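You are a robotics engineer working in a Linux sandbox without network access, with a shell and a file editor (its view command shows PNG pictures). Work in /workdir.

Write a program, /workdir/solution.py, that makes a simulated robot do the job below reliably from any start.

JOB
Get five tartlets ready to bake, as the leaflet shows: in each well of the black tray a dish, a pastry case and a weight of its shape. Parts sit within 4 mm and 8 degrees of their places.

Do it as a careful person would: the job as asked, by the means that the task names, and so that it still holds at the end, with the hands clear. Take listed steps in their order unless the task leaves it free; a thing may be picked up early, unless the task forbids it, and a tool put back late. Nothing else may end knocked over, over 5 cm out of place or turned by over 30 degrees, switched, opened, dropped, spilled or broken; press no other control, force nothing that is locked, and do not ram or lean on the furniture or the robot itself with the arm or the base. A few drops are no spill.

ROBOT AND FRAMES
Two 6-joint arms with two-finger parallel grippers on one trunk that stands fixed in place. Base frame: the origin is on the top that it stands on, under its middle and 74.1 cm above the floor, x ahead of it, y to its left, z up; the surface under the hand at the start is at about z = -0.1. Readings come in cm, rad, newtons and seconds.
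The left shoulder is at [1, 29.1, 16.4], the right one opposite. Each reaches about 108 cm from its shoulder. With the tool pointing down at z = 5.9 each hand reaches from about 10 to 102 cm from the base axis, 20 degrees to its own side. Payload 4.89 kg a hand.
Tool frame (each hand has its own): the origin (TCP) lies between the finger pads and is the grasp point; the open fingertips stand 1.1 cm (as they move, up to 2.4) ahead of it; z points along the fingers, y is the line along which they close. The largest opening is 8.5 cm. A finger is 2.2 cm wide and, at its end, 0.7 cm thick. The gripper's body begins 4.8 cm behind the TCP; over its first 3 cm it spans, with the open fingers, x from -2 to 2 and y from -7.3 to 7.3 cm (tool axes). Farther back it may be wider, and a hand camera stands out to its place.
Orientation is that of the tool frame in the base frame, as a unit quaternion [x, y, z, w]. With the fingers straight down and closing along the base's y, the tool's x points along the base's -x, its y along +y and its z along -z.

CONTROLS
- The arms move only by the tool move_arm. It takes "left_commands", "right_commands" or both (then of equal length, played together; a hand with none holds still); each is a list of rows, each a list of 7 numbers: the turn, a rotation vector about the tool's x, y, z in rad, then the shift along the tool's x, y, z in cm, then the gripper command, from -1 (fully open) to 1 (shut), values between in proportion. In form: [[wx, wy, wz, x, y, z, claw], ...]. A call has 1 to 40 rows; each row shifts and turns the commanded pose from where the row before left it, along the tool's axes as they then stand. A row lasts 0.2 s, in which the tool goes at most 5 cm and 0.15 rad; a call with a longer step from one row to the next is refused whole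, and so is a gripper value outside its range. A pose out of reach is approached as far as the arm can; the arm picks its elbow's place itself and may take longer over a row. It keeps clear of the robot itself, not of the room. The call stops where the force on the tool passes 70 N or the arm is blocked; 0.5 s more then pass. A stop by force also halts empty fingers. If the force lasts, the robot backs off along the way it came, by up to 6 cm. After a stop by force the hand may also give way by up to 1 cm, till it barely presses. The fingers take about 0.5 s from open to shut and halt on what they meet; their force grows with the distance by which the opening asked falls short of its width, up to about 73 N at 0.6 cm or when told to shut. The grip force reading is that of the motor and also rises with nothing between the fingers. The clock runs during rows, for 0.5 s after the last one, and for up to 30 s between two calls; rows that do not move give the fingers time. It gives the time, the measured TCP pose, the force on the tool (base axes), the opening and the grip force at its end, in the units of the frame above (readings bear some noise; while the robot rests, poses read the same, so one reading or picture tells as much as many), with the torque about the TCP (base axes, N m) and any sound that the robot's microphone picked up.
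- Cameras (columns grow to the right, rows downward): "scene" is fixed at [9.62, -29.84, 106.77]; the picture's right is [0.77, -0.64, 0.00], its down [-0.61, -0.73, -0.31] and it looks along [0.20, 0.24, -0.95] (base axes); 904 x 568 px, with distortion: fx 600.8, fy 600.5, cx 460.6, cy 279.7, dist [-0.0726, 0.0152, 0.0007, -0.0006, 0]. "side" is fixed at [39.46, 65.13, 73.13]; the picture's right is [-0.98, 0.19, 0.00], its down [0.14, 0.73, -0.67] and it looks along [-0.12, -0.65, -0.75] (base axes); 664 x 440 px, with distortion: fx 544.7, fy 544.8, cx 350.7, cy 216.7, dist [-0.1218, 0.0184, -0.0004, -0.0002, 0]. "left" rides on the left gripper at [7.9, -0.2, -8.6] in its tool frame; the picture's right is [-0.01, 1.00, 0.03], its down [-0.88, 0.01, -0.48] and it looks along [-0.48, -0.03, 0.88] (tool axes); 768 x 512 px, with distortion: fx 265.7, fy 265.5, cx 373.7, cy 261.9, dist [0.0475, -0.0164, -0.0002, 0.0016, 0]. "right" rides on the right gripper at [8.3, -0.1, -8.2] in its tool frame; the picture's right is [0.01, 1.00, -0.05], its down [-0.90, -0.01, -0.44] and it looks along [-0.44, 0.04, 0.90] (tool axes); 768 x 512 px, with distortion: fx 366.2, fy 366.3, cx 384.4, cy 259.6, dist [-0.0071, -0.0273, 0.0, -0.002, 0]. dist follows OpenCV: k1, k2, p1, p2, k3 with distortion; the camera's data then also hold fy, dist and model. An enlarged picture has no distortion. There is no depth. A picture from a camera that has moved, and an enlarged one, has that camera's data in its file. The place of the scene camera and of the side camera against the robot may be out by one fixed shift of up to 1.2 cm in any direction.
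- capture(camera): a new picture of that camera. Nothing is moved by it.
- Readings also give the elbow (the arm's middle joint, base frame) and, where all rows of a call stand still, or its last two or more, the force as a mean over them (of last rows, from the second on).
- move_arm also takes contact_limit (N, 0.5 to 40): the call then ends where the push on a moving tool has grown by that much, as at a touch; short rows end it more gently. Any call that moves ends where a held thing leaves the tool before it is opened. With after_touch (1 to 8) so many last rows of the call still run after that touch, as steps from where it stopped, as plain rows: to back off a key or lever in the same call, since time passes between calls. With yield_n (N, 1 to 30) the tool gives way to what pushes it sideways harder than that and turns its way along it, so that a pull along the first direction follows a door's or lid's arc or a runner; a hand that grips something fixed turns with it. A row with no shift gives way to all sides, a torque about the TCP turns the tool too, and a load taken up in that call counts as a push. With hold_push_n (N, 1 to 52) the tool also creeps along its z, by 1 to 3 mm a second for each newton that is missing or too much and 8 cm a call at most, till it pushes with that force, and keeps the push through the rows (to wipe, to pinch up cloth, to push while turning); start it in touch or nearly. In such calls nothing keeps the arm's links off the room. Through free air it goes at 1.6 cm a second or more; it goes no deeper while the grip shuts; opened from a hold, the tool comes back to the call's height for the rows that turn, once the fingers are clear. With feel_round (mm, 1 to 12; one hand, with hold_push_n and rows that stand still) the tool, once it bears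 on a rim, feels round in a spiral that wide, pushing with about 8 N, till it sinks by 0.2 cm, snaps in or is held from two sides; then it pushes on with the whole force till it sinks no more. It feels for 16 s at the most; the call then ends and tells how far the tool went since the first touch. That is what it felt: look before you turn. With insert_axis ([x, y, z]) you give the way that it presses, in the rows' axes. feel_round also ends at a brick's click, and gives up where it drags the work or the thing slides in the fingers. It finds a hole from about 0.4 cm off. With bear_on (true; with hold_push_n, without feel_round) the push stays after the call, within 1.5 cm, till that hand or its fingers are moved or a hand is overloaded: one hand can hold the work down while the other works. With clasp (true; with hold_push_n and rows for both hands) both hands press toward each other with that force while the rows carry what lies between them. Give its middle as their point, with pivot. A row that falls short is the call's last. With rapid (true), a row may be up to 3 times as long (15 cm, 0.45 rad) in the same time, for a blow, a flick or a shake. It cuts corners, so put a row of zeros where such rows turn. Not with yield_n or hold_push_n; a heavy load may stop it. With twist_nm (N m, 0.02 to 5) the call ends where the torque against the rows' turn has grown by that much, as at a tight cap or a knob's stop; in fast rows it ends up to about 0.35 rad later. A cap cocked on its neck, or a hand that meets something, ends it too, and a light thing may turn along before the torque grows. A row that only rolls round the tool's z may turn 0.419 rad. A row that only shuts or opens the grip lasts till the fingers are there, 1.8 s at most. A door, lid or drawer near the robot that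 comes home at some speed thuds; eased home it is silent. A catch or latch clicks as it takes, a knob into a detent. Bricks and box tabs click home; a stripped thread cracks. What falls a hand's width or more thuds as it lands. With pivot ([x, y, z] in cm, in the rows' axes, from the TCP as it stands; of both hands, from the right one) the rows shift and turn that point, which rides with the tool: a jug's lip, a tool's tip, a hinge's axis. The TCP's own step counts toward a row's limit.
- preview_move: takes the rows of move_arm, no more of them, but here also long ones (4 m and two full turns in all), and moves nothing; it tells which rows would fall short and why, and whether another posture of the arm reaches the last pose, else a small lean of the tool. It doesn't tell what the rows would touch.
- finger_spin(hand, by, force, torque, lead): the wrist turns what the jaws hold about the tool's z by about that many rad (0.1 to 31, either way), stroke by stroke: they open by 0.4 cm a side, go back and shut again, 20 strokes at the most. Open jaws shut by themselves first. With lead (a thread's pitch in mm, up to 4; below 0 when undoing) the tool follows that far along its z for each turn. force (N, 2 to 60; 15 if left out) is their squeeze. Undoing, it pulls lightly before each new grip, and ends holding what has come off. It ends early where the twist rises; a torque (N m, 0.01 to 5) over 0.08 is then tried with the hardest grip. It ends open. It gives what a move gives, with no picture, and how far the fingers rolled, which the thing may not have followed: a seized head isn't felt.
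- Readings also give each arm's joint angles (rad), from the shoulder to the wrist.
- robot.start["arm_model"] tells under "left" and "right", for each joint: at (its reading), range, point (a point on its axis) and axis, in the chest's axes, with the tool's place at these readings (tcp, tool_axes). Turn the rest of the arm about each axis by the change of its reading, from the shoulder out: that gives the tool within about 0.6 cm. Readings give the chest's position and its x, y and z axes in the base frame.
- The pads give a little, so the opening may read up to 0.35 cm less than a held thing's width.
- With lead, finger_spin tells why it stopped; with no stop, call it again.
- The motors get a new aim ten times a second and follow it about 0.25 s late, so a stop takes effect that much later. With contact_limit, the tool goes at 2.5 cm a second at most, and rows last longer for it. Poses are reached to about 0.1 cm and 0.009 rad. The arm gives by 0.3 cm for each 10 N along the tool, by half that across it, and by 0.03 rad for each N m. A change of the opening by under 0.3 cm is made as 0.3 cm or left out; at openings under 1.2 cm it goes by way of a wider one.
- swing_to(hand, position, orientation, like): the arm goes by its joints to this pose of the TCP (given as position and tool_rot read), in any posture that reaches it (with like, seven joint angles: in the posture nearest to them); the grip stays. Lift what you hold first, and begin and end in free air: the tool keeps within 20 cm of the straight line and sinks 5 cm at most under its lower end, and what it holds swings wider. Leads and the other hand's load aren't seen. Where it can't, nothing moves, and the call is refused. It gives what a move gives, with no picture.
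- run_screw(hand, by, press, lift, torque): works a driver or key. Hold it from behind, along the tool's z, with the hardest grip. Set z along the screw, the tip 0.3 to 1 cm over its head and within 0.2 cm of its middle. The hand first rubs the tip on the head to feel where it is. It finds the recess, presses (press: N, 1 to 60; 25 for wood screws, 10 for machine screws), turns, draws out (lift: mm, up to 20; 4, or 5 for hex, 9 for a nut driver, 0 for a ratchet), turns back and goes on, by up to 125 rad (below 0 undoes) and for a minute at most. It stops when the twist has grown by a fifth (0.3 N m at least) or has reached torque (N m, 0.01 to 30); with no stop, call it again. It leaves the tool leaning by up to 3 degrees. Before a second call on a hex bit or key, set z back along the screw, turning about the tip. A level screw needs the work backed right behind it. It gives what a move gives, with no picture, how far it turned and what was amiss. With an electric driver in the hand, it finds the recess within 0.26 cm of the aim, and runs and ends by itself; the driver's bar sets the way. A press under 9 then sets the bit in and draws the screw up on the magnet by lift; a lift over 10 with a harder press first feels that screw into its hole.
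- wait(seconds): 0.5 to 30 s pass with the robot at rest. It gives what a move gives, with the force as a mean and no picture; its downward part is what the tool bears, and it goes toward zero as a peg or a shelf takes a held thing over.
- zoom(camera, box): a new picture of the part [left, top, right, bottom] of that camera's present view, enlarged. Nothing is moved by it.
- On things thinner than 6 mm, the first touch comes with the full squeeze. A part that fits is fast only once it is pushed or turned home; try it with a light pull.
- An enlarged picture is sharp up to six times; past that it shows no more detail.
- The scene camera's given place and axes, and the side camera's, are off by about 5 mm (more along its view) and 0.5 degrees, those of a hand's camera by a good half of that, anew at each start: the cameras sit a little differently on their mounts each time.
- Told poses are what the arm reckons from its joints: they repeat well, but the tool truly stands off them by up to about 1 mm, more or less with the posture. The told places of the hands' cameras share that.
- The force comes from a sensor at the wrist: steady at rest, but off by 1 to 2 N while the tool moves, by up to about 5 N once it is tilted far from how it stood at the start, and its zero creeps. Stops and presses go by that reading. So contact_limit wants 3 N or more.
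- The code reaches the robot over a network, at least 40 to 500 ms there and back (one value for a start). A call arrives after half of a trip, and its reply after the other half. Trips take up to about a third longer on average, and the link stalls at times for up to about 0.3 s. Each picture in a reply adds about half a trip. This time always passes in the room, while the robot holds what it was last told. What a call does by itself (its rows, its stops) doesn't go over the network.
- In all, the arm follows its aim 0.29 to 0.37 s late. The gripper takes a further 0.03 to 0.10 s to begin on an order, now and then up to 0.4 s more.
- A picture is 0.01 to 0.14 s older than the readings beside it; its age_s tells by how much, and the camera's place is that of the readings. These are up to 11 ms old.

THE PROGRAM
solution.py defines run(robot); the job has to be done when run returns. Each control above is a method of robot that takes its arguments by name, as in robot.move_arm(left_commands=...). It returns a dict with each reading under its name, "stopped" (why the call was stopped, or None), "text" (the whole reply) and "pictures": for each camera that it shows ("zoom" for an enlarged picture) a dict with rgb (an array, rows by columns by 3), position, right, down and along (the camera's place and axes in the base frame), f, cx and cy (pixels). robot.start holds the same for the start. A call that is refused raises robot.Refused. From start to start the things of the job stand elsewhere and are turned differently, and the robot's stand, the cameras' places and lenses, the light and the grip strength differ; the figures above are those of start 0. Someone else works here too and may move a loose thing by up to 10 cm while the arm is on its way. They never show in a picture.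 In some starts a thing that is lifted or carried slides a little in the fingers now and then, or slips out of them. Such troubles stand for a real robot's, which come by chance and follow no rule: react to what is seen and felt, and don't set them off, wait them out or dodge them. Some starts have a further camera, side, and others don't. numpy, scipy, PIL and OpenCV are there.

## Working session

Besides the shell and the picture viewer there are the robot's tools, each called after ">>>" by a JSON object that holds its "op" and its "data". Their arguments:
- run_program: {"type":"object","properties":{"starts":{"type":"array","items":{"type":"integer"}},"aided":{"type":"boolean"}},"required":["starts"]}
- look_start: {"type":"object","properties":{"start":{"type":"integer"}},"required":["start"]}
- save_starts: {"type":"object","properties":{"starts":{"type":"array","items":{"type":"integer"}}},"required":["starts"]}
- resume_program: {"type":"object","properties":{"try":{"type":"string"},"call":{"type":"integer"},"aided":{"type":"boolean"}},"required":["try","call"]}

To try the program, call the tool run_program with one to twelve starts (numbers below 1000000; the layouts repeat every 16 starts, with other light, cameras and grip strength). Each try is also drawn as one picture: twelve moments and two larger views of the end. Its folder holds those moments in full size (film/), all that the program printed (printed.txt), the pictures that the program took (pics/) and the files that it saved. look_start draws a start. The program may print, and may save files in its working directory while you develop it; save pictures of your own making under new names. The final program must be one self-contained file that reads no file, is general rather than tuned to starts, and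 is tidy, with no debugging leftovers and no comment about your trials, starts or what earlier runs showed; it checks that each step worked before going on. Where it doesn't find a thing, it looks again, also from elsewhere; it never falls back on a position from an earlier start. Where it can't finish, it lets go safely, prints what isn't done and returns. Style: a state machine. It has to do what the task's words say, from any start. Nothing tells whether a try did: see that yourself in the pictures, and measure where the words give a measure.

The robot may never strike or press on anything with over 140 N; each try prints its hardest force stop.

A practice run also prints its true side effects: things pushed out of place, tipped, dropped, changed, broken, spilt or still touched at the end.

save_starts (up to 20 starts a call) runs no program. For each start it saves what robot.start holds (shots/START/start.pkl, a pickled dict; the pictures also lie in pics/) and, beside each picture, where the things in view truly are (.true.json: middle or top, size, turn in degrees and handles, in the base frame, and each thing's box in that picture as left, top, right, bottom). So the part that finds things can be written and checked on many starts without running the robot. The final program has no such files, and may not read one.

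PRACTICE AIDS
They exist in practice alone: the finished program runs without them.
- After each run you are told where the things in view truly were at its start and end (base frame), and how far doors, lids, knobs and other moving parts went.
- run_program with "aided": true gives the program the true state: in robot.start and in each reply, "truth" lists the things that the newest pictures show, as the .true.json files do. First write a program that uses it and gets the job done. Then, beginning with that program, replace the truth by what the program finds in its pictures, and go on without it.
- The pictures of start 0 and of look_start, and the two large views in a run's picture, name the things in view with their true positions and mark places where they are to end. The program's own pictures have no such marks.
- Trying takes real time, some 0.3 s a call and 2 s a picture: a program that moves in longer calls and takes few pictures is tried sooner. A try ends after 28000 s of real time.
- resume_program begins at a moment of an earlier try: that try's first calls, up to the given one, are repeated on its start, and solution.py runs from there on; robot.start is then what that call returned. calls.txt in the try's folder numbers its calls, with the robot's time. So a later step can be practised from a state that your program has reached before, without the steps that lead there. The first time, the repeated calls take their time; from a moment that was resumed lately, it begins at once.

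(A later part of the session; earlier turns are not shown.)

```bash
cd /workdir && cat src/e_plan.py src/f_job.py
```

```text
# ---------------------------------------------------------------------------------------------
# What is on the table, and how the hands get at it
# ---------------------------------------------------------------------------------------------

GRIP_DEPTH = {"dish": 1.15, "case": 0.95, "weight": 1.5}        # of the fingertips under a part's top
LEANS = (0.0, 0.2, 0.4, 0.55, 0.7, 0.85, -0.2, -0.4)
WIDE_GAP, NARROW_GAP = 1.7, 0.9                                 # by which the fingers open past a part
SEAT_OFFSET, SEAT_ANGLE = 0.3, np.radians(6)                    # within which a part counts as seated


class Bench:
    """The tray, the loose parts, and for each well the parts that are seated in it."""

    def __init__(self):
        self.tray, self.loose, self.stacks = None, [], [[] for _ in WELLS]
        self.tray_known, self.far_edge = False, -np.inf

    @property
    def seated(self):
        return [part for stack in self.stacks for part in stack]

    @property
    def layer(self):
        """The lowest layer that some well still lacks, or None."""
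        return (*LAYERS, None)[min(map(len, self.stacks))]

    def lacking(self, model):
        """How many parts of this model are not accounted for."""
        return (sum(shape == model.shape for shape, _, _ in WELLS)
                - sum(part.model is model for part in self.loose + self.seated))

    def take_stock(self, sightings, least_evidence):
        """Takes the missing things from the sightings, if all of them are there. Tells whether they are."""
        things = [thing for thing in gather(sightings) if thing.evidence > least_evidence]
        trays = [thing for thing in things if thing.model.layer == "tray"]
        parts = []
        for model in MODELS.values():
            known = self.loose + [part for part in self.seated if part.model is model]
            new = [thing for thing in things
                   if thing.model is model and all(part.gap_to(thing.sightings[-1]) > 2 for part in known)]
            if len(new) < self.lacking(model):
                return False
            parts += new[:self.lacking(model)]
        if not self.tray_known:
            if not trays:
                return False
            self.replace_tray(trays[0])
        for part in parts:
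            part.refit()
            self.loose.append(part)
            self.far_edge = max(self.far_edge, part.middle[0] + part.model.half)
        return True

    def take_as_seated(self, part):
        """Counts a loose part as seated, if it sits in its place in some well. Tells whether it does."""
        for well in self.wells_for(part.model):
            error = between(self.seat(well, part.model.layer), part.pose)
            twist = wrap(yaw_of(error), np.pi / 2) if part.model.shape == "square" else 0.0
            if norm(error[:2, 3]) < SEAT_OFFSET and error[2, 3] < 0.6 and np.hypot(twist, tilt_of(error)) < SEAT_ANGLE:
                self.loose.remove(part)
                self.stacks[well].append(part)
                return True
        return False

    def wells_for(self, model):
        return [well for well, stack in enumerate(self.stacks)
                if WELLS[well][0] == model.shape and len(stack) == LAYERS.index(model.layer)]

    def seat(self, well, layer):
        return self.tray.pose @ pose_of((*np.multiply(WELLS[well][1:], self.tray.scale), SEAT_HEIGHT[layer]))

    def tray_as_filled(self):
        return tray_model([well for well, stack in enumerate(self.stacks) if stack])

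    def carry_along(self, former_pose):
        """Moves the seated parts as the tray has moved from its former pose."""
        for part in self.seated:
            part.pose = self.tray.pose @ between(former_pose, part.pose)

    def track_tray(self, view):
        former_pose, self.tray.model = self.tray.pose, self.tray_as_filled()
        self.tray_known = self.tray.track(view)
        self.carry_along(former_pose)
        return self.tray_known

    def replace_tray(self, tray):
        tray.settle()
        former, self.tray, self.tray_known = self.tray, tray, True
        if self.seated:
            if abs(yaw_of(between(former.pose, tray.pose))) > np.pi / 2:
                tray.pose, tray.sightings = tray.pose @ pose_of(turn=np.pi * Z), []
            self.carry_along(former.pose)

    def clearance(self, poses, balls, ignore=()):
        """For each pose: how far balls that ride with it stay from the parts and from unknown ground.

        Unknown ground, where the leaflet stands, begins past the farthest part and falls back with height.
        """
        points = transform(poses, balls[:, :3])
        gaps = self.far_edge + 2.5 + 0.35 * points[..., 2] - points[..., 0]
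        low = points[..., 2] - balls[:, 3] < 10
        near, nearest = points[low], gaps[low]
        for part in self.loose + self.seated:
            if part not in ignore and norm(near - part.middle).min(initial=99) < 12:
                local = transform(np.linalg.inv(part.pose), near)
                for half, radius, bottom, top in part.model.solids:
                    beside = outline_distance(local[:, :2], half * part.scale, radius * part.scale)
                    beyond = np.maximum(local[:, 2] - top, bottom - local[:, 2])
                    nearest = np.minimum(nearest, np.maximum(beside, beyond))
        gaps[low] = nearest
        return (gaps - balls[:, 3]).min(-1)

    def headroom(self, poses, balls):
        """For each pose: how far the balls stay over the tray's top, which no board exceeds."""
        return (transform(poses, balls[:, :3])[..., 2] - balls[:, 3]).min(-1) - self.tray.pose[2, 3]


def spins_of(model):
    """The turns about its axis after which a part is the same."""
    return pose_of(turn=np.outer(np.radians(range(0, 360, 15 if model.shape == "round" else 90)), Z))


def holds_of(model):
    """The ways to hold a part from one side, as tool poses in its frame, and what each of them costs."""
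    slides = (0.0, -0.9, 0.9) if model.shape == "square" and model.layer != "weight" else (0.0,)
    holds, costs = [], []
    for lean, slide, share in itertools.product(LEANS, slides, (1.0, 0.8, 0.64)):
        contact = -0.45 * np.clip(lean / 0.5, -1, 1)
        overlap = (share * GRIP_DEPTH[model.layer] - (PAD_HALF_WIDTH - abs(contact)) * abs(np.sin(lean))) / np.cos(lean)
        if overlap > 0.42:
            holds.append(tool_pose((slide, 0, 0), 0.0, lean)
                         @ pose_of((-contact, 0, overlap - fingertip(model.grip_width))))
            costs.append(max(1.2 * lean, -3 * lean) + 0.8 * abs(slide) + 2 * (1 - share) + 4 * max(0.6 - overlap, 0))
    return np.array(holds), np.array(costs)


def way_in(pose, axis):
    """The tool's poses over a part, just short of it and at it; axis is the part's own."""
    near = shifted(pose, 2.6 * axis)
    return np.array([near @ pose_of(-4.5 * Z), near, pose])


def pose_costs(bench, arm, poses, axis, width, gap, ignore, strict=True):
    """What it costs to shut or open the hand at each pose: infinite where it can't get there."""
    ways = way_in(poses.reshape(-1, 4, 4), axis)
    balls = np.r_[hand_balls(width), hand_balls(width + gap)]
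    slack = np.min([arm.slack(stage, width + gap) for stage in ways], 0)
    clearance = bench.clearance(ways[1:], balls, ignore).min(0)
    joints = arm.posture(ways[2])[0]
    costs = (0.15 * np.maximum(3 - slack, 0) ** 2 + 2 * np.maximum(1 - clearance, 0) ** 2
             + 0.06 * joints[:, 5] ** 2 + 0.5 * tilt_of(ways[2]))
    possible = (slack > -0.8) & (clearance > 0.1) & (bench.headroom(ways[2], balls) > (0 if strict else -1))
    return np.where(possible, costs, np.inf).reshape(poses.shape[:-2])


def placings(bench, arm, part, holds, strict=True):
    """The wells that are free for a part, and the costs of setting it down, by well, spin and hold."""
    model, wells, costs = part.model, [], []
    body = np.c_[model.edges["point"], np.zeros(len(model.edges))]
    for well in bench.wells_for(model):
        seat, ignore = bench.seat(well, model.layer), [part, *bench.stacks[well]]
        if bench.clearance(line(shifted(seat, 4 * Z), seat), body, ignore).min() > 0.1:
            wells.append(well)
            costs.append(pose_costs(bench, arm, seat @ spins_of(model)[:, None] @ holds, Z,
                                    model.grip_width * part.scale, NARROW_GAP, ignore, strict))
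    return wells, np.reshape(costs, (len(wells), len(spins_of(model)), len(holds)))


@dataclass(eq=False)
class Grasp:
    """A way to pick a part up. hold is the tool's pose in the part's frame, once that is turned by spin."""
    cost: float
    arm: Arm
    part: Thing
    spin: np.ndarray
    hold: np.ndarray
    opening: float

    @property
    def way(self):
        return way_in(self.part.pose @ self.spin @ self.hold, self.part.pose[:3, 2])


def grasps_of(bench, arm, part, count=25):
    """The best grasps by which this arm can both pick the part up and set it into a free well."""
    holds, costs = holds_of(part.model)
    costs = costs + placings(bench, arm, part, holds)[1].min((0, 1), initial=np.inf)
    spins = spins_of(part.model)
    poses, width = part.pose @ spins[:, None] @ holds, part.model.grip_width * part.scale
    for failed in part.failed_grasps:
        costs = costs + 2 * np.exp(-4 * np.sum((poses - failed)[..., :3, :3] ** 2, (-1, -2)))
    grasps = []
    for gap, extra in ((WIDE_GAP, 0.0), (NARROW_GAP, 0.6)):
        total = (costs + extra + pose_costs(bench, arm, poses, part.pose[:3, 2], width, gap, [part])).ravel()
        grasps += [Grasp(total[i], arm, part, spins[i // len(holds)], holds[i % len(holds)], width + gap)
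                   for i in np.argsort(total)[:count] if np.isfinite(total[i])]
    return grasps


def route(bench, arm, way, ignore):
    """A clear path from the arm's aim to the start of a way that the arm can then follow, or None."""
    balls = np.r_[hand_balls(arm.opening), arm.load]
    rated = []
    for ahead, aside, up, long_way in itertools.product((0, 5, 12, 20), (0, -7, 7), (0, 2.5, 6, 12), (False, True)):
        path = arch(arm.aim, way[0], np.array([ahead, aside, up]), long_way)
        margins = [arm.slack(path, arm.opening)] + ([bench.clearance(path, balls, ignore)] if bench.tray else [])
        shortfall = sum(max(min(margin[0], margin[-1], 1.5) - margin.min(), 0) for margin in margins)
        if shortfall < 1.3:
            rated.append((30 * shortfall + ahead + abs(aside) + up + 20 * long_way, path))
    for _, path in sorted(rated, key=lambda entry: entry[0])[:4]:
        if arm.can_follow(np.r_[path, way]):
            return path
    return None


# ---------------------------------------------------------------------------------------------
# The job
# ---------------------------------------------------------------------------------------------

# Rounds of places from which a hand looks down, as (ahead, outward); the second is for what the first misses.
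SURVEY_ROUNDS = (((37, 44), (36, 25), (39, 6)), ((30, 10), (45, 16), (31, 33), (45, 38), (40, 54)))
SURVEY_HEIGHT, CAMERA_DOWN = 27.0, 0.45
WORK_AREA = np.array([[-2.0, -64.0], [60.0, 64.0]])
SQUEEZE = {"dish": 0.4, "case": 0.65, "weight": 0.4}        # soft pastry gives way, and takes little force
HOLDING_FORCE, TOUCH_FORCE, CREEP = 0.6, 4.0, 0.25
PLAY_IN_HAND = np.array([0.15, 0.06, 0.25, 0.02, 0.08, 0.06])    # as for spread(); the fingers close along y
MAX_SETBACKS = 25


class State(Enum):
    PREPARE = auto()
    SURVEY = auto()
    CHOOSE = auto()
    APPROACH = auto()
    GRASP = auto()
    CARRY = auto()
    PLACE = auto()
    CHECK = auto()
    INSPECT = auto()
    FINISH = auto()
    DONE = auto()


class Job:
    """The state machine. Each state is a method of the same name, which returns the next state."""

    def __init__(self, robot):
        self.robot, self.bench = robot, Bench()
        self.arm, other = Arm(robot, "left"), Arm(robot, "right")
        self.arm.other, other.other = other, self.arm
        self.plan = None            # the grasp in hand
        self.in_hand = None         # the pose of the held part in the tool frame
        self.well = self.spin = None
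        self.inspected, self.setbacks = LAYERS[0], 0

    def run(self):
        state = State.PREPARE
        while state is not State.DONE:
            try:
                state = getattr(self, state.name.lower())()
            except self.robot.Refused as refusal:
                print(f"The robot refused a call: {refusal}")
                state = State.DONE if state is State.FINISH else State.FINISH
        self.report()

    # The states

    def prepare(self):
        """Raises both hands, measures their cameras on the way, and puts one arm to rest."""
        for arm in (self.arm, self.arm.other):
            arm.measure_camera()
            raised = shifted(arm.aim, max(36 - arm.aim[2, 3], 1) * Z)
            if not arm.follow(np.r_[line(arm.aim, raised), line(raised, arm.ready_pose)]):
                return self.setback(f"the {arm.name} hand didn't get ready", State.PREPARE)
            arm.measure_camera()
        self.arm.other.go(self.arm.other.rest_pose)
        return State.SURVEY

    def survey(self):
        """Looks down from one place after another, till the tray and all parts are accounted for."""
        bench, sightings = self.bench, []
        models = [model for model in MODELS.values() if bench.lacking(model)]
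        models += [] if bench.tray_known else [bench.tray_as_filled()]
        for places in SURVEY_ROUNDS:
            for arm in (self.arm, self.arm.other) if self.in_hand is None else (self.arm,):
                for ahead, outward in places:
                    pose = tool_pose((ahead, -outward * arm.inward, SURVEY_HEIGHT), 0.0, CAMERA_DOWN)
                    if self.work_with(arm) and self.travel(pose[None]):
                        sightings += self.look_down(models)
                        if bench.take_stock(sightings, 0.5):
                            return State.CHOOSE
            if bench.take_stock(sightings, 0.22):
                return State.CHOOSE
        return self.setback("some things are nowhere to be seen", State.SURVEY, weight=10)

    def choose(self):
        """Picks the next part of the present layer, and the arm and the grasp for it."""
        bench = self.bench
        if self.in_hand is not None:
            return State.CARRY
        if bench.layer != self.inspected:
            return State.INSPECT
        if bench.layer is None:
            return State.FINISH
        parts = [part for part in bench.loose if part.model.layer == bench.layer]
        for part in sorted(parts, key=lambda part: (len(part.failed_grasps), self.arm.inward * part.middle[1])):
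            grasps = grasps_of(bench, self.arm, part) + grasps_of(bench, self.arm.other, part)
            grasps.sort(key=lambda grasp: grasp.cost + 0.4 * (grasp.arm is not self.arm))
            for grasp in grasps[:6]:
                if self.work_with(grasp.arm):
                    self.plan = grasp
                    self.arm.set_opening(grasp.opening)
                    if self.travel(grasp.way):
                        return State.APPROACH
                part.failed_grasps.append(grasp.way[-1])
        return self.setback(f"no {bench.layer} can be reached", State.CHOOSE, weight=5)

    def approach(self):
        """Closes in on the part in two stages, and looks at it before each further move."""
        part = self.plan.part
        for stage in (0, 1):
            if stage and not self.arm.go(self.plan.way[stage], 1.5):
                return self.miss("the way to it is blocked")
            planned = part.pose
            if not part.track(self.arm.look(part.surroundings(2.0))):
                return self.lose(part, "it isn't where it was")
            if self.bench.take_as_seated(part):
                return self.back_off(State.CHOOSE)
            if apart(planned, part.pose) > 0.6 or norm(turn_of(between(planned, part.pose))) > 0.12:
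                return self.setback(f"the {part.model.name} stands otherwise than thought", self.back_off(State.CHOOSE))
        return State.GRASP

    def grasp(self):
        """Creeps down round the part, shuts the fingers on it and lifts it."""
        arm, part, way = self.arm, self.plan.part, self.plan.way
        if not arm.follow(np.array([arm.aim, *way[1:]]), CREEP, contact_limit=TOUCH_FORCE):
            return self.miss("the fingers met something")
        width = part.model.grip_width * part.scale
        for extra in (0.0, 0.3):
            arm.set_opening(width - SQUEEZE[part.model.layer] - extra)
            if arm.grip_force > 2 * HOLDING_FORCE:
                break
        if arm.grip_force < HOLDING_FORCE or arm.width > width + 0.4:
            arm.set_opening(self.plan.opening)
            return self.miss("the fingers didn't get hold of it")
        self.hold(np.linalg.inv(self.plan.hold))
        arm.follow(way[::-1], 1.2)
        return State.CARRY

    def carry(self):
        """Takes the part over a free well, and there sees how it sits in the hand and where the tray is."""
        arm, bench, part = self.arm, self.bench, self.plan.part
        if not self.still_holding():
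            return self.lose(part, "it slipped out of the fingers")
        wells, costs = placings(bench, arm, part, np.linalg.inv(self.in_hand)[None], strict=False)
        turns = [norm(turn_of(between(arm.aim @ self.in_hand, bench.tray.pose @ spins_of(part.model))))]
        costs = costs[..., 0] + 0.1 * np.array(turns)
        for choice in np.argsort(costs, None)[:6]:
            index, spin = np.unravel_index(choice, costs.shape)
            self.well, self.spin = wells[index], spins_of(part.model)[spin]
            arrived = np.isfinite(costs[index, spin]) and self.travel(self.way_down())
            if not self.still_holding():
                return self.lose(part, "it slipped out of the fingers")
            if arrived:
                break
        else:
            return self.setback(f"no well can be reached with the {part.model.name}", State.CARRY, weight=9)
        view = arm.look(np.r_[bench.tray.surroundings(0), arm.aim[None, :3, 3] + 4.5 * np.r_[np.eye(3), -np.eye(3)]])
        if not bench.track_tray(view):
            return self.setback("the tray isn't where it was", State.SURVEY)
        held = match(view, part.model, arm.tool_in(view) @ self.in_hand, PLAY_IN_HAND, 0.9, part.scale)
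        if held.score > LEAST_SCORE:
            self.hold(between(arm.tool_in(view), held.pose))
        return State.PLACE

    def place(self):
        """Lowers the part into its seat, lets go and draws back."""
        arm, part, way = self.arm, self.plan.part, self.way_down()
        if arm.follow(np.array([arm.aim, *way[:2]]), 1.5):
            arm.go(way[2], CREEP, contact_limit=TOUCH_FORCE)
        if self.still_holding() and arm.aim[2, 3] > way[2][2, 3] + 0.4:
            return self.setback(f"the {part.model.name} didn't go in", self.back_off(State.CARRY))
        self.let_go()
        return self.back_off(State.CHECK)

    def check(self):
        """Sees whether the part sits in its place. If it doesn't, it stays loose and is picked up again."""
        part = self.plan.part
        if not part.track(self.arm.look(part.surroundings(2.0))):
            return self.lose(part, "it isn't where it was put")
        if not self.bench.take_as_seated(part):
            return self.setback(f"the {part.model.name} doesn't sit right", State.CHOOSE)
        return State.CHOOSE

    def inspect(self):
        """After each layer, looks down at the whole tray."""
        bench, arm = self.bench, self.arm
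        arm.set_opening(FULL_OPENING)
        self.travel(tool_pose(bench.tray.pose[:3, 3] + (9, 0, 17), 0.0, CAMERA_DOWN)[None])
        bench.track_tray(arm.look(bench.tray.surroundings(1)))
        self.inspected = bench.layer
        return State.CHOOSE

    def finish(self):
        """Puts back a part that is still held, and takes the hand clear."""
        if self.in_hand is not None:
            if self.travel(self.plan.way):
                self.arm.follow(self.plan.way, CREEP, contact_limit=TOUCH_FORCE)
            else:
                self.arm.go(shifted(self.arm.aim, -self.arm.aim[2, 3] * Z), CREEP, contact_limit=TOUCH_FORCE)
            self.let_go()
        self.back_off(None)
        self.travel(self.arm.ready_pose[None])
        return State.DONE

    # What the states share

    def travel(self, way):
        """Takes the working hand to the start of a way. Tells whether it got there."""
        path = route(self.bench, self.arm, way, [] if self.in_hand is None else [self.plan.part])
        return path is not None and self.arm.follow(path, 4.5 if self.in_hand is None else 3.5)

    def work_with(self, arm):
        """Puts the other arm to rest, if it is out, and brings this one out."""
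        if arm is self.arm:
            return True
        if not (self.travel(self.arm.ready_pose[None]) and self.arm.go(self.arm.rest_pose)):
            return False
        self.arm = arm
        return arm.go(arm.ready_pose)

    def look_down(self, models):
        arm = self.arm
        if self.in_hand is None:
            arm.set_opening(FULL_OPENING)
            if len(arm.camera_measures) < 3:
                arm.measure_camera()
        below = (arm.aim @ arm.mount)[:3, 3] * (1, 1, 0)
        view = arm.look(below + list(itertools.product((-29, 19), (-20, 20), (0,))))
        return detect(view, models, np.clip(below[:2] + [[-31, -32], [24, 32]], *WORK_AREA))

    def hold(self, in_hand):
        model = self.plan.part.model
        self.in_hand = in_hand
        self.arm.load = np.c_[transform(in_hand, np.array([[0, 0, 1.2 - model.height]])), 1.15 * model.half]

    def still_holding(self):
        return self.arm.grip_force > HOLDING_FORCE

    def let_go(self):
        part = self.plan.part
        part.pose, part.sightings = self.arm.aim @ self.in_hand, []
        self.in_hand, self.arm.load = None, NO_BALLS
        self.arm.set_opening(part.model.grip_width * part.scale + NARROW_GAP)

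    def way_down(self):
        """The tool's way to the seat. It ends a little above it, with the fingers clear of the rim below."""
        model = self.plan.part.model
        pose = self.bench.seat(self.well, model.layer) @ self.spin @ np.linalg.inv(self.in_hand)
        rim = SEAT_HEIGHT["dish"] if model.layer == "case" else 0.0
        rise = max(rim - self.bench.headroom(pose, hand_balls(self.arm.opening)), 0) + 0.1
        return way_in(shifted(pose, rise * Z), Z)

    def back_off(self, state):
        """Draws the hand out from among the parts, and goes on to the given state."""
        if self.arm.aim[2, 3] < 9:
            self.arm.follow(way_in(self.arm.aim, Z)[::-1], 1.2)
        return state

    def miss(self, reason):
        part = self.plan.part
        part.failed_grasps.append(self.plan.way[-1])
        part.sightings = []
        self.arm.follow(np.array([self.arm.aim, *self.plan.way[1::-1]]), 1.2)
        return self.setback(f"the {part.model.name} wasn't picked up: {reason}", State.CHOOSE)

    def lose(self, part, reason):
        if self.in_hand is not None:
            self.let_go()
        self.bench.loose.remove(part)
        return self.setback(f"the {part.model.name} has to be found again: {reason}", self.back_off(State.SURVEY))

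    def setback(self, what, state, weight=1):
        """Notes what went wrong, and goes on to the given state unless too much has."""
        print(f"Setback: {what}.")
        self.setbacks += weight
        return state if self.setbacks < MAX_SETBACKS else State.FINISH

    def report(self):
        lacks = [f"a {shape} well lacks its {', '.join(LAYERS[len(stack):])}"
                 for (shape, _, _), stack in zip(WELLS, self.bench.stacks) if len(stack) < len(LAYERS)]
        print(f"Not done: {'; '.join(lacks)}." if lacks else "All five tartlets are ready to bake.")


def run(robot):
    Job(robot).run()
```

```bash
cd /workdir && cat dev/lib.py dev/rec.py dev/trace.py dev/hook1.py dev/e0.py dev/m0.py dev/p0.py; ls; ls runs 2>/dev/null | head -50
```

```text
import glob,sys,pickle,time
for f in sorted(glob.glob('/workdir/src/[a-y]_*.py')): exec(compile(open(f).read(),f,'exec'))
from mont import mont
np.set_printoptions(precision=2,suppress=True,linewidth=200)
TRAY=tray_model()
def img(v): return np.clip(np.exp(v.image)-25,0,255).astype(np.uint8)[...,::-1].copy()
def draw(im,s,text=''):
    v=s.view
    if s.edges is not None:
        for p,w,t in zip(v.project(transform(s.pose,s.edges['point'])),s.weights,s.edges['trust']):
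            cv2.circle(im,tuple((p*16).round().astype(int)),20,(0,255,0) if w/t>0.35 else (0,0,255),-1,cv2.LINE_AA,4)
    if text:
        p=v.project(s.pose[:3,3]).astype(int)
        cv2.putText(im,text,(int(p[0])-25,int(p[1])),0,0.45,(0,0,0),3); cv2.putText(im,text,(int(p[0])-25,int(p[1])),0,0.45,(0,255,255),1)
    return im
def tmodel(t):
    w=t['name'].split()
    return TRAY if w[-1]=='tray' else MODELS.get((w[-1],w[0]))
def tpose(t):
    m=tmodel(t); return pose_of(np.array(t['centre'])+[0,0,m.height/2],np.radians(t['yaw'])*Z)
def toolpose(r,n): return pose_of(r[n+'_position'],Rotation.from_quat(r[n+'_tool_rot']).as_rotvec())
class Shot:
    def view(s,corr=np.eye(4)):
        pic=dict(s.pic,rgb=cv2.imread(s.file)[...,::-1])
        if s.cam in('left','right'):
            b=hand_balls(s.width)[:-1]; b[:,:3]=transform(s.tool,b[:,:3])
            return View(pic,camera_pose(pic)@corr,b)
        return View(pic,camera_pose(pic))
def load(run):
    d=glob.glob('/workdir/runs/*'+run)[0] if not run.startswith('/') else run
    L=pickle.load(open(d+'/log.pkl','rb')); files=sorted(glob.glob(d+'/pics/*_zoom.png'),key=lambda f:int(f.split('/')[-1].split('_')[0]))
    out=[]; last=L[0]['reply']
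    for i,l in enumerate(L):
        if 'left_position' in l['reply']: last=l['reply']
        if l['call']=='zoom' and len(out)<len(files):
            s=Shot(); s.i=i; s.file=files[len(out)]; s.pic=l['pics']['zoom']; s.cam=l['kw']['camera']; s.tag=l['tag']; s.truth=l['reply'].get('truth'); s.extra=l.get('extra')
            if s.cam in('left','right'): s.tool=toolpose(last,s.cam); s.width=last[s.cam+'_width']
            out.append(s)
    return L,out
def padcal(S,cam):
    M=[]
    for s in S:
        if s.cam==cam and s.tag in('pads','measure_camera'):
            v=s.view(); v.blockers=NO_BALLS; P=s.tool@PAD_FRAME
            g=match(v,PADS,P,spread(0.35,0.35,0.004,0.004),1.2,guesses=300)
            C=between(v.pose,P@between(g.pose,v.pose)); M.append(np.r_[C[:3,3],turn_of(C),v.cast+warmth(g)])
    m=np.median(M,0); return pose_of(m[:3],m[3:6]),m[6],np.ptp(M,axis=0)

def crop(g,text='',size=400,dots=True):
    v=g.view; c=v.project(transform(g.pose,g.model.edges['centre'][:1]))[0]; h=(np.max(g.model.half)+1.5)*v.focal/((g.pose[:3,3]-v.eye)@v.pose[:3,2]); k=size/2/h
    M=np.array([[k,0,size/2-k*c[0]],[0,k,size/2-k*c[1]]]); im=cv2.warpAffine(img(v),M,(size,size),flags=cv2.INTER_CUBIC)
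    if g.edges is not None and dots:
        for p,w,t in zip(v.project(transform(g.pose,g.edges['point']))*k+M[:,2],g.weights,g.edges['trust']):
            cv2.circle(im,tuple((p*16).round().astype(int)),24,(0,255,0) if w/t>0.35 else (0,0,255),-1,cv2.LINE_AA,4)
    cv2.putText(im,text,(4,22),0,0.7,(0,0,0),4); cv2.putText(im,text,(4,22),0,0.7,(0,255,255),2)
    return im

# ---- development only: recording wrapper
import pickle as _pk, time as _tm
class _Rec:
    def __init__(s,robot):
        s._r=robot; s.start=robot.start; s.Refused=robot.Refused; s.log=[]; s.truth=robot.start.get('truth'); s.t=0
        s.log.append(dict(call='start',kw={},reply={k:v for k,v in robot.start.items() if k!='pictures'},pics={c:{k:(v.shape if k=='rgb' else v) for k,v in p.items()} for c,p in robot.start['pictures'].items()}))
        s.tag=''; s.notes=open('notes.txt','w')
    def note(s,*a): print(f'[{len(s.log)-1} t={s.t:.0f}]',*a,file=s.notes,flush=True)
    def __getattr__(s,n):
        f=getattr(s._r,n)
        def call(**kw):
            r=f(**kw); s.t=r.get('t',s.t)
            if r.get('pictures') and r.get('truth') is not None: s.truth=r['truth']
            s.log.append(dict(call=n,kw=kw,tag=s.tag,reply={k:v for k,v in r.items() if k!='pictures'},pics={c:{k:v for k,v in p.items() if k!='rgb'} for c,p in r.get('pictures',{}).items()}))
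            if r.get('stopped'): s.note('STOP',r['stopped'][:110])
            if n=='preview_move' and 'fall short' in r['text']: s.note('PREVIEW',r['text'][:170])
            for k in r:
                if 'sound' in k or 'heard' in k or 'microph' in k: s.note('SOUND',k,r[k])
            return r
        return call
    def save(s): _pk.dump(s.log,open('log.pkl','wb'))

def run(robot):
    np.set_printoptions(precision=2,suppress=True,linewidth=200)
    R=_Rec(robot); J=Job(R)
    def wrapf(n):
        f=getattr(J,n)
        def g():
            R.tag=n; i0=len(R.log); r=f()
            p=J.plan.part if J.plan else None
            ex=dict(part=p and (p.model.layer,p.model.shape),pose=p and p.pose,scale=p and p.scale,in_hand=J.in_hand,hold=J.plan and J.plan.hold,well=J.well,tray=J.bench.tray and J.bench.tray.pose,filled=[len(s) for s in J.bench.stacks])
            for l in R.log[i0:]: l['extra']=ex
            msg=''
            if n=='choose' and r is State.APPROACH: msg=f'{J.arm.name} {p.model.name} {p.pose[:3,3]} tilt {np.degrees(tilt_of(p.pose)):.0f} cost {J.plan.cost:.2f} lean {tilt_of(J.plan.hold):.2f} open {J.plan.opening:.1f}'
            if n=='approach': msg=f'{p.pose[:3,3]} tilt {np.degrees(tilt_of(p.pose)):.0f} scale {p.scale:.3f} {np.array([s.score for s in p.sightings])}'
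            if n=='grasp': msg=f'w {J.arm.width} F {J.arm.grip_force}'
            if n=='carry' and J.in_hand is not None:
                e=J.plan.hold@J.in_hand; msg=f'well {J.well} inhand {e[:3,3]} {np.degrees(turn_of(e))} F {J.arm.grip_force} tray {J.bench.tray.pose[:3,3]} {np.degrees(yaw_of(J.bench.tray.pose)):.1f} {J.bench.tray.scale:.3f} {np.array([(s.score,s.visible) for s in J.bench.tray.sightings[-1:]])}'
            if n=='check':
                e=between(J.bench.seat(J.well,p.model.layer),p.pose); msg=f'{e[:3,3]} tilt {np.degrees(tilt_of(e)):.0f} yaw {np.degrees(wrap(yaw_of(e),np.pi/2)):.1f} {np.array([s.score for s in p.sightings])}'
            R.note(n,'->',r.name,msg)
            return r
        setattr(J,n,g)
    for s in State:
        if s is not State.DONE: wrapf(s.name.lower())
    mc=Arm.measure_camera
    def mc2(a):
        t=R.tag; R.tag='pads'; mc(a); R.tag=t
    Arm.measure_camera=mc2
    sb=J.setback
    def sb2(what,*a,**k): R.note('SETBACK',what); return sb(what,*a,**k)
    J.setback=sb2
    if '_hook' in globals(): _hook(R,J)
    try: J.run()
    finally: R.save(); Arm.measure_camera=mc
def _hook(R,J):
    # data collection: always accept a placed part
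    ck=J.check
    def check():
        p=J.plan.part; r=ck()
        if p not in J.bench.seated:
            if p in J.bench.loose: J.bench.loose.remove(p)
            p.pose=J.bench.seat(J.well,p.model.layer); J.bench.stacks[J.well].append(p)
        return State.CHOOSE
    J.check=check
# errors of the logged estimates against truth
from lib import *
def nearest(T,m,c):
    C=[t for t in T if tmodel(t) is m]
    return min(C,key=lambda t:norm(t['centre']-c)) if C else None
def mid(m,p): return transform(p,np.array([[0,0,-m.height/2]]))[0]
if __name__=='__main__':
  L,S=load(sys.argv[1]); cal={c:padcal(S,c) for c in('left','right')}; ims=[]
  for k,s in enumerate(S):
    if s.tag not in('approach','carry','check'): continue
    x=s.extra; m=MODELS[x['part']]
    if s.tag=='carry' and x['in_hand'] is None: continue
    p=s.tool@x['in_hand'] if s.tag=='carry' else x['pose']
    t=nearest(s.truth,m,mid(m,p)); v=s.view(cal[s.cam][0])
    if t and not(s.tag=='approach' and k+1<len(S) and S[k+1].tag=='approach'):
        print(s.i,s.cam[0],s.tag,m.name,(mid(m,p)-t['centre'])@s.tool[:3,:3],round(np.degrees(tilt_of(p))),t['tilt'],(mid(m,s.tool@np.linalg.inv(x['hold']))-t['centre'])@s.tool[:3,:3] if s.tag=='carry' else '')
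    g=match(v,m,p,spread(.001,.001,1e-4,1e-4),0.2,x['scale']); ims.append(crop(g,f'{s.i} {s.tag} {g.score:.2f}'))
  cv2.imwrite('a.png',mont(ims[int(sys.argv[2]):int(sys.argv[3])],6,270))
from lib import *
D={}
for d in sorted(glob.glob('/workdir/runs/'+sys.argv[1])):
    L,S=load(d); cal={c:padcal(S,c) for c in('left','right')}
    for s in S:
        if s.tag not in('survey','low','approach','check','carry'): continue
        v=s.view(cal[s.cam][0]); v.cast=cal[s.cam][1]
        for t in s.truth:
            m=tmodel(t)
            if m is None or t['tilt']>1 or t['centre'][2]>5: continue
            if m is not TRAY and sum(norm(np.subtract(u['centre'][:2],t['centre'][:2]))<2 for u in s.truth)>1: continue
            g=match(v,m,tpose(t),spread(0.15,0.02,0.002,0.02),0.4)
            if g.visible<(0.3 if m is TRAY else 0.9): continue
            e=misfit(g.edges,tpose(t),1,v.eye,g.rays); n=g.edges['normal']@g.pose[:3,:3].T
            slope=np.sum(n*g.rays,1)/-g.rays[:,2]
            for ed,ee,sl,w in zip(g.edges,e,slope,g.weights):
                corner=m.shape!='round' and ed['radius']<ed['half'][0]-0.01 and abs(ed['normal'][0]*ed['normal'][1])>0.4
                D.setdefault((m.name,round(ed['half'][0],2),bool(corner),bool(v.eye[2]>25)),[]).append((ee,sl,w/ed['trust']))
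for k in sorted({k[:2] for k in D}):
    row=''
    for c in(0,1):
      for far in (0,1):
        a=np.array(D.get((*k,c,far),[]))
        if len(a)<30: row+=' '*30; continue
        w=a[:,2]; b,c0=np.polyfit(a[:,1],a[:,0],1,w=w)
        row+=f" | {'corner ' if c else ''}{'far' if far else 'near'} {np.average(a[:,0],weights=w**2):+.2f} b{b:+.2f} s{w.mean():.1f}".ljust(30)
    print(f'{k[0]:14}{k[1]:5}',row)
# offline planner test on true layouts (tilt direction unknown -> level)
from lib import *
import json
from util import truth,start
class Fake:
    def __init__(s,st): s.start=st
    def preview_move(s,**k): return dict(text='')
for n in map(int,sys.argv[1:]):
    st=start(n); J=Job(Fake(st)); B=J.bench; T=truth(n); t0=time.time()
    for t in T:
        m=tmodel(t)
        if m is TRAY: B.tray=Thing(m,tpose(t))
        elif m: p=Thing(m,tpose(t)); B.loose.append(p); B.far_edge=max(B.far_edge,p.middle[0]+m.half)
    arm=J.arm; arm.aim=arm.ready_pose; out=''
    for layer in LAYERS:
        while True:
            parts=sorted([p for p in B.loose if p.model.layer==layer],key=lambda p:arm.inward*p.middle[1])
            if not parts: break
            p=parts[0]; G=sorted(grasps_of(B,arm,p)+grasps_of(B,arm.other,p),key=lambda g:g.cost+0.4*(g.arm is not arm))
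            if not G: out+=f' NONE{p.middle}'; B.loose.remove(p); continue
            g=G[0]
            if g.arm is not arm: arm=g.arm; arm.aim=arm.ready_pose
            arm.opening=g.opening; r1=route(B,arm,g.way,[]); arm.aim=g.way[0]
            J.arm=arm; J.plan=g; J.hold(np.linalg.inv(g.hold)); arm.opening=p.model.grip_width
            w,c=placings(B,arm,p,g.hold[None]); i,sp,_=np.unravel_index(c.argmin(),c.shape); J.well,J.spin=w[i],spins_of(p.model)[sp]
            way=J.way_down(); r2=route(B,arm,way,[p]); arm.aim=way[0]; arm.load=NO_BALLS
            out+=f' {arm.name[0]}'+('' if r1 is not None else '!1')+('' if r2 is not None else '!2')
            if g.cost>0.9: out+=f'[{p.model.name} {p.middle[:2]} c{g.cost:.1f} lean{tilt_of(g.hold):.2f} sl{arm.slack(g.way,g.opening).min():.1f}]'
            p.pose=B.seat(J.well,layer); B.take_as_seated(p)
    print(n,len(T),out,round(time.time()-t0),flush=True)
dev
mk.sh
pics
runs
shots
solution.py
src
start0
002_start0
003_start16
004_start16
005_start0
005_start4
006_start12
007_start33
007_start34
007_start35
007_start36
007_start37
007_start39
007_start42
007_start43
007_start45
007_start46
008_start12
009_start12
009_start36
010_start12
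```

```bash
cd /workdir && cat runs/009_start12/notes.txt | cut -c1-210 | head -150; ls runs/009_start12 | head -20
```

```text
[7 t=11] prepare -> SURVEY 
[31 t=44] survey -> CHOOSE 
[34 t=61] choose -> APPROACH right square dish [ 31.31 -32.93   2.36] tilt 0 cost 0.27 lean 0.00 open 7.2
[38 t=66] SETBACK the square dish has to be found again: it isn't where it was
[38 t=66] approach -> SURVEY [ 31.41 -32.94   2.31] tilt 0 scale 0.998 [0.57 0.65 0.67 0.68]
[45 t=74] survey -> CHOOSE 
[48 t=79] choose -> APPROACH right square dish [ 28.4  -24.82   2.35] tilt 0 cost 0.08 lean 0.00 open 7.2
[51 t=82] approach -> GRASP [ 28.49 -24.86   2.24] tilt 0 scale 0.999 [0.57 0.71 0.69 0.7 ]
[54 t=89] grasp -> CARRY w 5.48 F 15.4
[57 t=93] carry -> PLACE well 3 inhand [-0.   -0.02  0.08] [-0.15 -1.07  0.14] F 15.2 tray [27.47  8.06  0.34] -96.5 1.003 [[0.52 0.6 ]]
[61 t=102] place -> CHECK 
[62 t=102] check -> CHOOSE [ 0.1  -0.01  0.  ] tilt 0 yaw -0.1 [0.76]
[65 t=107] choose -> APPROACH right round dish [27.95 23.38  2.52] tilt 0 cost 0.00 lean 0.00 open 7.6
[68 t=110] approach -> GRASP [27.9  23.37  2.26] tilt 0 scale 1.009 [0.67 0.7  0.76 0.75 0.79]
[71 t=117] grasp -> CARRY w 5.8 F 16.1
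[74 t=119] carry -> PLACE well 0 inhand [ 0.1  -0.02  0.14] [-0.24  0.14 -0.  ] F 16.0 tray [27.45  8.06  0.35] -96.5 1.003 [[0.71 0.47]]
[78 t=128] place -> CHECK 
[79 t=128] check -> CHOOSE [ 0.07 -0.09 -0.  ] tilt 0 yaw -30.0 [0.76]
[82 t=134] choose -> APPROACH right round dish [41.   30.87  2.08] tilt 18 cost 0.17 lean 0.00 open 7.6
[85 t=136] approach -> GRASP [40.9  30.96  1.98] tilt 18 scale 1.008 [0.55 0.58 0.65 0.67 0.7 ]
[88 t=144] grasp -> CARRY w 5.84 F 16.4
[91 t=147] carry -> PLACE well 2 inhand [ 0.14 -0.01  0.05] [0.13 0.15 0.  ] F 15.4 tray [27.43  8.08  0.42] -96.4 1.000 [[0.53 0.62]]
[95 t=156] place -> CHECK 
[96 t=156] check -> CHOOSE [ 0.03 -0.14 -0.03] tilt 0 yaw 30.0 [0.69]
[101 t=164] choose -> APPROACH right square dish [20.71 37.19  2.02] tilt 20 cost 1.87 lean 0.70 open 7.2
[104 t=166] approach -> GRASP [20.64 37.22  1.89] tilt 19 scale 1.005 [0.56 0.58 0.6  0.74 0.81]
[107 t=174] grasp -> CARRY w 5.48 F 17.1
[110 t=178] carry -> PLACE well 4 inhand [-0.11 -0.   -0.1 ] [0.02 0.23 0.01] F 16.9 tray [27.43  8.12  0.44] -96.4 0.999 [[0.48 0.51]]
[114 t=188] place -> CHECK 
[115 t=188] check -> CHOOSE [-0.06  0.07 -0.11] tilt 0 yaw 0.2 [0.8]
[122 t=204] choose -> APPROACH left round dish [26.25 52.48  1.98] tilt 13 cost 0.28 lean 0.00 open 7.6
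[125 t=207] approach -> GRASP [26.13 52.49  1.89] tilt 13 scale 1.004 [0.72 0.79 0.84 0.81]
[128 t=214] grasp -> CARRY w 5.84 F 16.6
[131 t=219] carry -> PLACE well 1 inhand [ 0.22 -0.01 -0.05] [-0.02  0.94  0.  ] F 17.3 tray [27.44  8.12  0.49] -96.3 0.996 [[0.63 0.62]]
[135 t=228] place -> CHECK 
[136 t=228] check -> CHOOSE [ 0.05 -0.02 -0.06] tilt 0 yaw 30.0 [0.78]
[136 t=228] choose -> INSPECT 
[140 t=233] inspect -> CHOOSE 
[143 t=238] choose -> APPROACH left square case [38.05 47.74  2.9 ] tilt 0 cost 0.02 lean 0.00 open 6.7
[146 t=240] approach -> GRASP [37.98 47.82  2.77] tilt 0 scale 1.006 [0.75 0.76 0.77 0.77]
[149 t=248] grasp -> CARRY w 4.2 F 7.1
[152 t=252] carry -> PLACE well 3 inhand [0. 0. 0.] [0. 0. 0.] F 6.1 tray [27.47  8.17  0.42] -96.5 1.001 [[0.77 0.48]]
[156 t=262] place -> CHECK 
[157 t=262] SETBACK the square case doesn't sit right
[157 t=262] check -> CHOOSE [-0.04 -0.47  0.23] tilt 13 yaw -2.2 [0.73]
[160 t=268] choose -> APPROACH left square case [15.38 -8.64  2.02] tilt 0 cost 0.07 lean 0.00 open 6.7
[163 t=271] approach -> GRASP [15.44 -8.71  1.83] tilt 0 scale 1.006 [0.66 0.68 0.69 0.78 0.77]
[166 t=278] grasp -> CARRY w 4.44 F 3.6
[169 t=281] carry -> PLACE well 4 inhand [ 0.03 -0.   -0.04] [ 0.05 -0.66 -0.05] F 4.0 tray [27.51  8.16  0.51] -96.6 0.998 [[0.55 0.39]]
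[173 t=290] place -> CHECK 
[174 t=290] SETBACK the square case doesn't sit right
[174 t=290] check -> CHOOSE [-0.77  0.11  1.04] tilt 0 yaw 0.0 [0.74]
[177 t=295] choose -> APPROACH left round case [ 25.74 -10.42   2.96] tilt 0 cost 0.00 lean 0.00 open 7.1
[180 t=298] approach -> GRASP [ 25.84 -10.44   2.81] tilt 0 scale 1.007 [0.74 0.74 0.8  0.77 0.75]
[182 t=303] STOP stopped in row 1 (left hand): the held thing left the tool; the commanded pose is now the measured one
[183 t=305] STOP stopped in row 5 (left hand): the held thing left the tool; the commanded pose is now the measured one
[183 t=305] grasp -> CARRY w 4.8 F 0.0
[185 t=309] SETBACK the round case has to be found again: it slipped out of the fingers
[185 t=309] carry -> SURVEY 
[206 t=337] survey -> CHOOSE 
[213 t=354] choose -> APPROACH left round case [ 13.07 -29.59   1.99] tilt 0 cost 0.69 lean 0.00 open 7.1
[216 t=356] approach -> GRASP [ 13.11 -29.66   1.82] tilt 0 scale 1.010 [0.72 0.76 0.75 0.82 0.82]
[219 t=364] grasp -> CARRY w 4.88 F 3.4
[222 t=367] carry -> PLACE well 2 inhand [ 0.06 -0.01 -0.19] [ 0.24 -0.36  0.  ] F 2.5 tray [27.56  8.14  0.41] -96.6 1.002 [[0.66 0.52]]
[226 t=377] place -> CHECK 
[227 t=377] check -> CHOOSE [ 0.02 -0.01  0.06] tilt 0 yaw 15.0 [0.79]
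[230 t=381] choose -> APPROACH left round case [ 25.7  -10.34   2.77] tilt 0 cost 0.00 lean 0.00 open 7.1
[233 t=384] approach -> GRASP [ 25.91 -10.41   2.68] tilt 0 scale 0.989 [0.55 0.58 0.75 0.74]
[236 t=391] grasp -> CARRY w 4.6 F 2.9
[239 t=394] carry -> PLACE well 1 inhand [0. 0. 0.] [0. 0. 0.] F 2.4 tray [27.56  8.15  0.43] -96.6 1.001 [[0.64 0.69]]
[243 t=403] place -> CHECK 
[244 t=403] SETBACK the round case doesn't sit right
[244 t=403] check -> CHOOSE [-0.56 -0.76  1.17] tilt 7 yaw -45.0 [0.8]
[247 t=408] choose -> APPROACH left round case [ 37.54 -13.8    2.52] tilt 20 cost 0.17 lean 0.00 open 7.1
[250 t=411] approach -> GRASP [ 37.63 -13.82   2.44] tilt 20 scale 1.008 [0.74 0.72 0.73 0.77 0.75]
[253 t=418] grasp -> CARRY w 4.84 F 2.5
[256 t=422] carry -> PLACE well 0 inhand [ 0.07  0.01 -0.11] [0.13 1.53 0.  ] F 2.6 tray [27.56  8.15  0.4 ] -96.6 1.002 [[0.59 0.65]]
[260 t=431] place -> CHECK 
[261 t=431] SETBACK the round case doesn't sit right
[261 t=431] check -> CHOOSE [-0.15 -0.81  0.84] tilt 10 yaw -14.2 [0.8]
[261 t=431] choose -> INSPECT 
[265 t=435] inspect -> CHOOSE 
[268 t=440] choose -> APPROACH left round weight [45.72 20.2   4.2 ] tilt 0 cost 0.00 lean 0.00 open 3.2
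[271 t=443] approach -> GRASP [45.71 20.29  4.14] tilt 0 scale 1.001 [0.74 0.8  0.79 0.82 0.81]
[274 t=450] grasp -> CARRY w 1.48 F 17.3
[277 t=452] carry -> PLACE well 0 inhand [0.19 0.01 0.04] [0.02 0.17 0.  ] F 17.3 tray [27.55  8.16  0.4 ] -96.6 1.002 [[0.58 0.75]]
[281 t=462] place -> CHECK 
[282 t=462] check -> CHOOSE [ 0.05  0.05 -0.32] tilt 0 yaw -15.0 [0.85]
[285 t=468] choose -> APPROACH left square weight [37.81 20.02  3.51] tilt 25 cost 0.39 lean 0.00 open 3.2
[288 t=470] approach -> GRASP [37.75 20.05  3.39] tilt 26 scale 1.004 [0.74 0.68 0.72 0.84 0.82]
[291 t=477] grasp -> CARRY w 1.52 F 18.4
[294 t=481] SETBACK the tray isn't where it was
[294 t=481] carry -> SURVEY well 3 inhand [0. 0. 0.] [0. 0. 0.] F 18.5 tray [27.55  8.16  0.4 ] -96.6 1.002 [[0.58 0.75]]
[303 t=492] survey -> CHOOSE 
[303 t=492] choose -> CARRY 
[306 t=495] SETBACK the tray isn't where it was
[306 t=495] carry -> SURVEY well 3 inhand [0. 0. 0.] [0. 0. 0.] F 17.9 tray [27.52  8.12  0.45] -96.6 1.000 []
[315 t=506] survey -> CHOOSE 
[315 t=506] choose -> CARRY 
[318 t=509] SETBACK the tray isn't where it was
[318 t=509] carry -> SURVEY well 3 inhand [0. 0. 0.] [0. 0. 0.] F 17.9 tray [27.53  8.13  0.47] -96.6 1.000 []
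[341 t=534] survey -> CHOOSE 
[341 t=534] choose -> CARRY 
[344 t=539] SETBACK the tray isn't where it was
[344 t=539] carry -> SURVEY well 3 inhand [0. 0. 0.] [0. 0. 0.] F 17.9 tray [27.32  8.14  0.5 ] -96.6 1.000 []
[353 t=550] survey -> CHOOSE 
[353 t=550] choose -> CARRY 
[356 t=554] SETBACK the tray isn't where it was
[356 t=554] carry -> SURVEY well 3 inhand [0. 0. 0.] [0. 0. 0.] F 18.1 tray [27.52  8.29  0.69] -96.6 1.000 []
[365 t=564] survey -> CHOOSE 
[365 t=564] choose -> CARRY 
[368 t=568] SETBACK the tray isn't where it was
[368 t=568] carry -> SURVEY well 3 inhand [0. 0. 0.] [0. 0. 0.] F 17.7 tray [27.56  8.12  0.45] -96.6 1.000 []
[377 t=578] survey -> CHOOSE 
[377 t=578] choose -> CARRY 
[380 t=582] SETBACK the tray isn't where it was
[380 t=582] carry -> SURVEY well 3 inhand [0. 0. 0.] [0. 0. 0.] F 17.8 tray [27.55  8.11  0.45] -96.6 1.000 []
[389 t=592] survey -> CHOOSE 
[389 t=592] choose -> CARRY 
[392 t=596] SETBACK the tray isn't where it was
[392 t=596] carry -> SURVEY well 3 inhand [0. 0. 0.] [0. 0. 0.] F 17.9 tray [27.55  8.11  0.47] -96.6 1.000 []
[401 t=606] survey -> CHOOSE 
[401 t=606] choose -> CARRY 
[404 t=610] SETBACK the tray isn't where it was
[404 t=610] carry -> SURVEY well 3 inhand [0. 0. 0.] [0. 0. 0.] F 17.7 tray [27.54  8.12  0.47] -96.6 1.000 []
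[413 t=620] survey -> CHOOSE 
[413 t=620] choose -> CARRY 
[416 t=624] carry -> PLACE well 3 inhand [0.22 0.   0.17] [-0.01 -0.64  0.86] F 17.8 tray [27.5   8.16  0.44] -96.6 1.000 [[0.73 0.64]]
[420 t=633] place -> CHECK 
[421 t=633] SETBACK the square weight doesn't sit right
[421 t=633] check -> CHOOSE [ 0.22  0.3  -0.49] tilt 0 yaw 0.3 [0.85]
[424 t=638] choose -> APPROACH left round weight [41.15  5.16  4.18] tilt 0 cost 0.00 lean 0.00 open 3.2
[427 t=641] approach -> GRASP [41.33  5.12  3.91] tilt 0 scale 0.999 [0.69 0.75 0.78 0.86 0.84]
[430 t=648] grasp -> CARRY w 1.44 F 16.3
[433 t=650] carry -> PLACE well 1 inhand [0.08 0.02 0.14] [-0.08  1.2   0.  ] F 16.5 tray [27.53  8.16  0.44] -96.6 1.000 [[0.62 0.8 ]]
[437 t=660] place -> CHECK 
[438 t=660] check -> CHOOSE [-0.01  0.04 -0.36] tilt 0 yaw -30.0 [0.84]
[441 t=664] choose -> APPROACH left square weight [38.37 -1.94  4.21] tilt 0 cost 0.03 lean 0.00 open 3.2
[444 t=666] approach -> GRASP [38.47 -1.99  4.03] tilt 0 scale 1.003 [0.75 0.75 0.81 0.79 0.82]
[447 t=674] grasp -> CARRY w 1.48 F 18.6
[450 t=676] carry -> PLACE well 4 inhand [0.17 0.   0.13] [-0.01  0.4  -0.2 ] F 18.5 tray [27.55  8.15  0.38] -96.6 1.003 [[0.8  0.65]]
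[454 t=686] place -> CHECK 
[455 t=686] check -> CHOOSE [ 0.    0.07 -0.43] tilt 0 yaw -0.3 [0.87]
[460 t=693] choose -> APPROACH left round weight [45.42 -5.84  3.78] tilt 22 cost 0.81 lean 0.20 open 3.2
[463 t=696] approach -> GRASP [45.71 -5.88  3.36] tilt 23 scale 1.002 [0.68 0.88 0.82]
[466 t=703] grasp -> CARRY w 1.48 F 18.8
[469 t=706] carry -> PLACE well 2 inhand [ 0.2   0.02 -0.03] [0.1  0.29 0.  ] F 19.1 tray [27.56  8.16  0.41] -96.6 1.002 [[0.71 0.5 ]]
[473 t=716] place -> CHECK 
[474 t=716] check -> CHOOSE [ 0.05  0.13 -0.35] tilt 0 yaw -30.0 [0.78]
[474 t=716] choose -> INSPECT 
calls.txt
film
film.png
log.pkl
notes.txt
pics
printed.txt
solution.py
```

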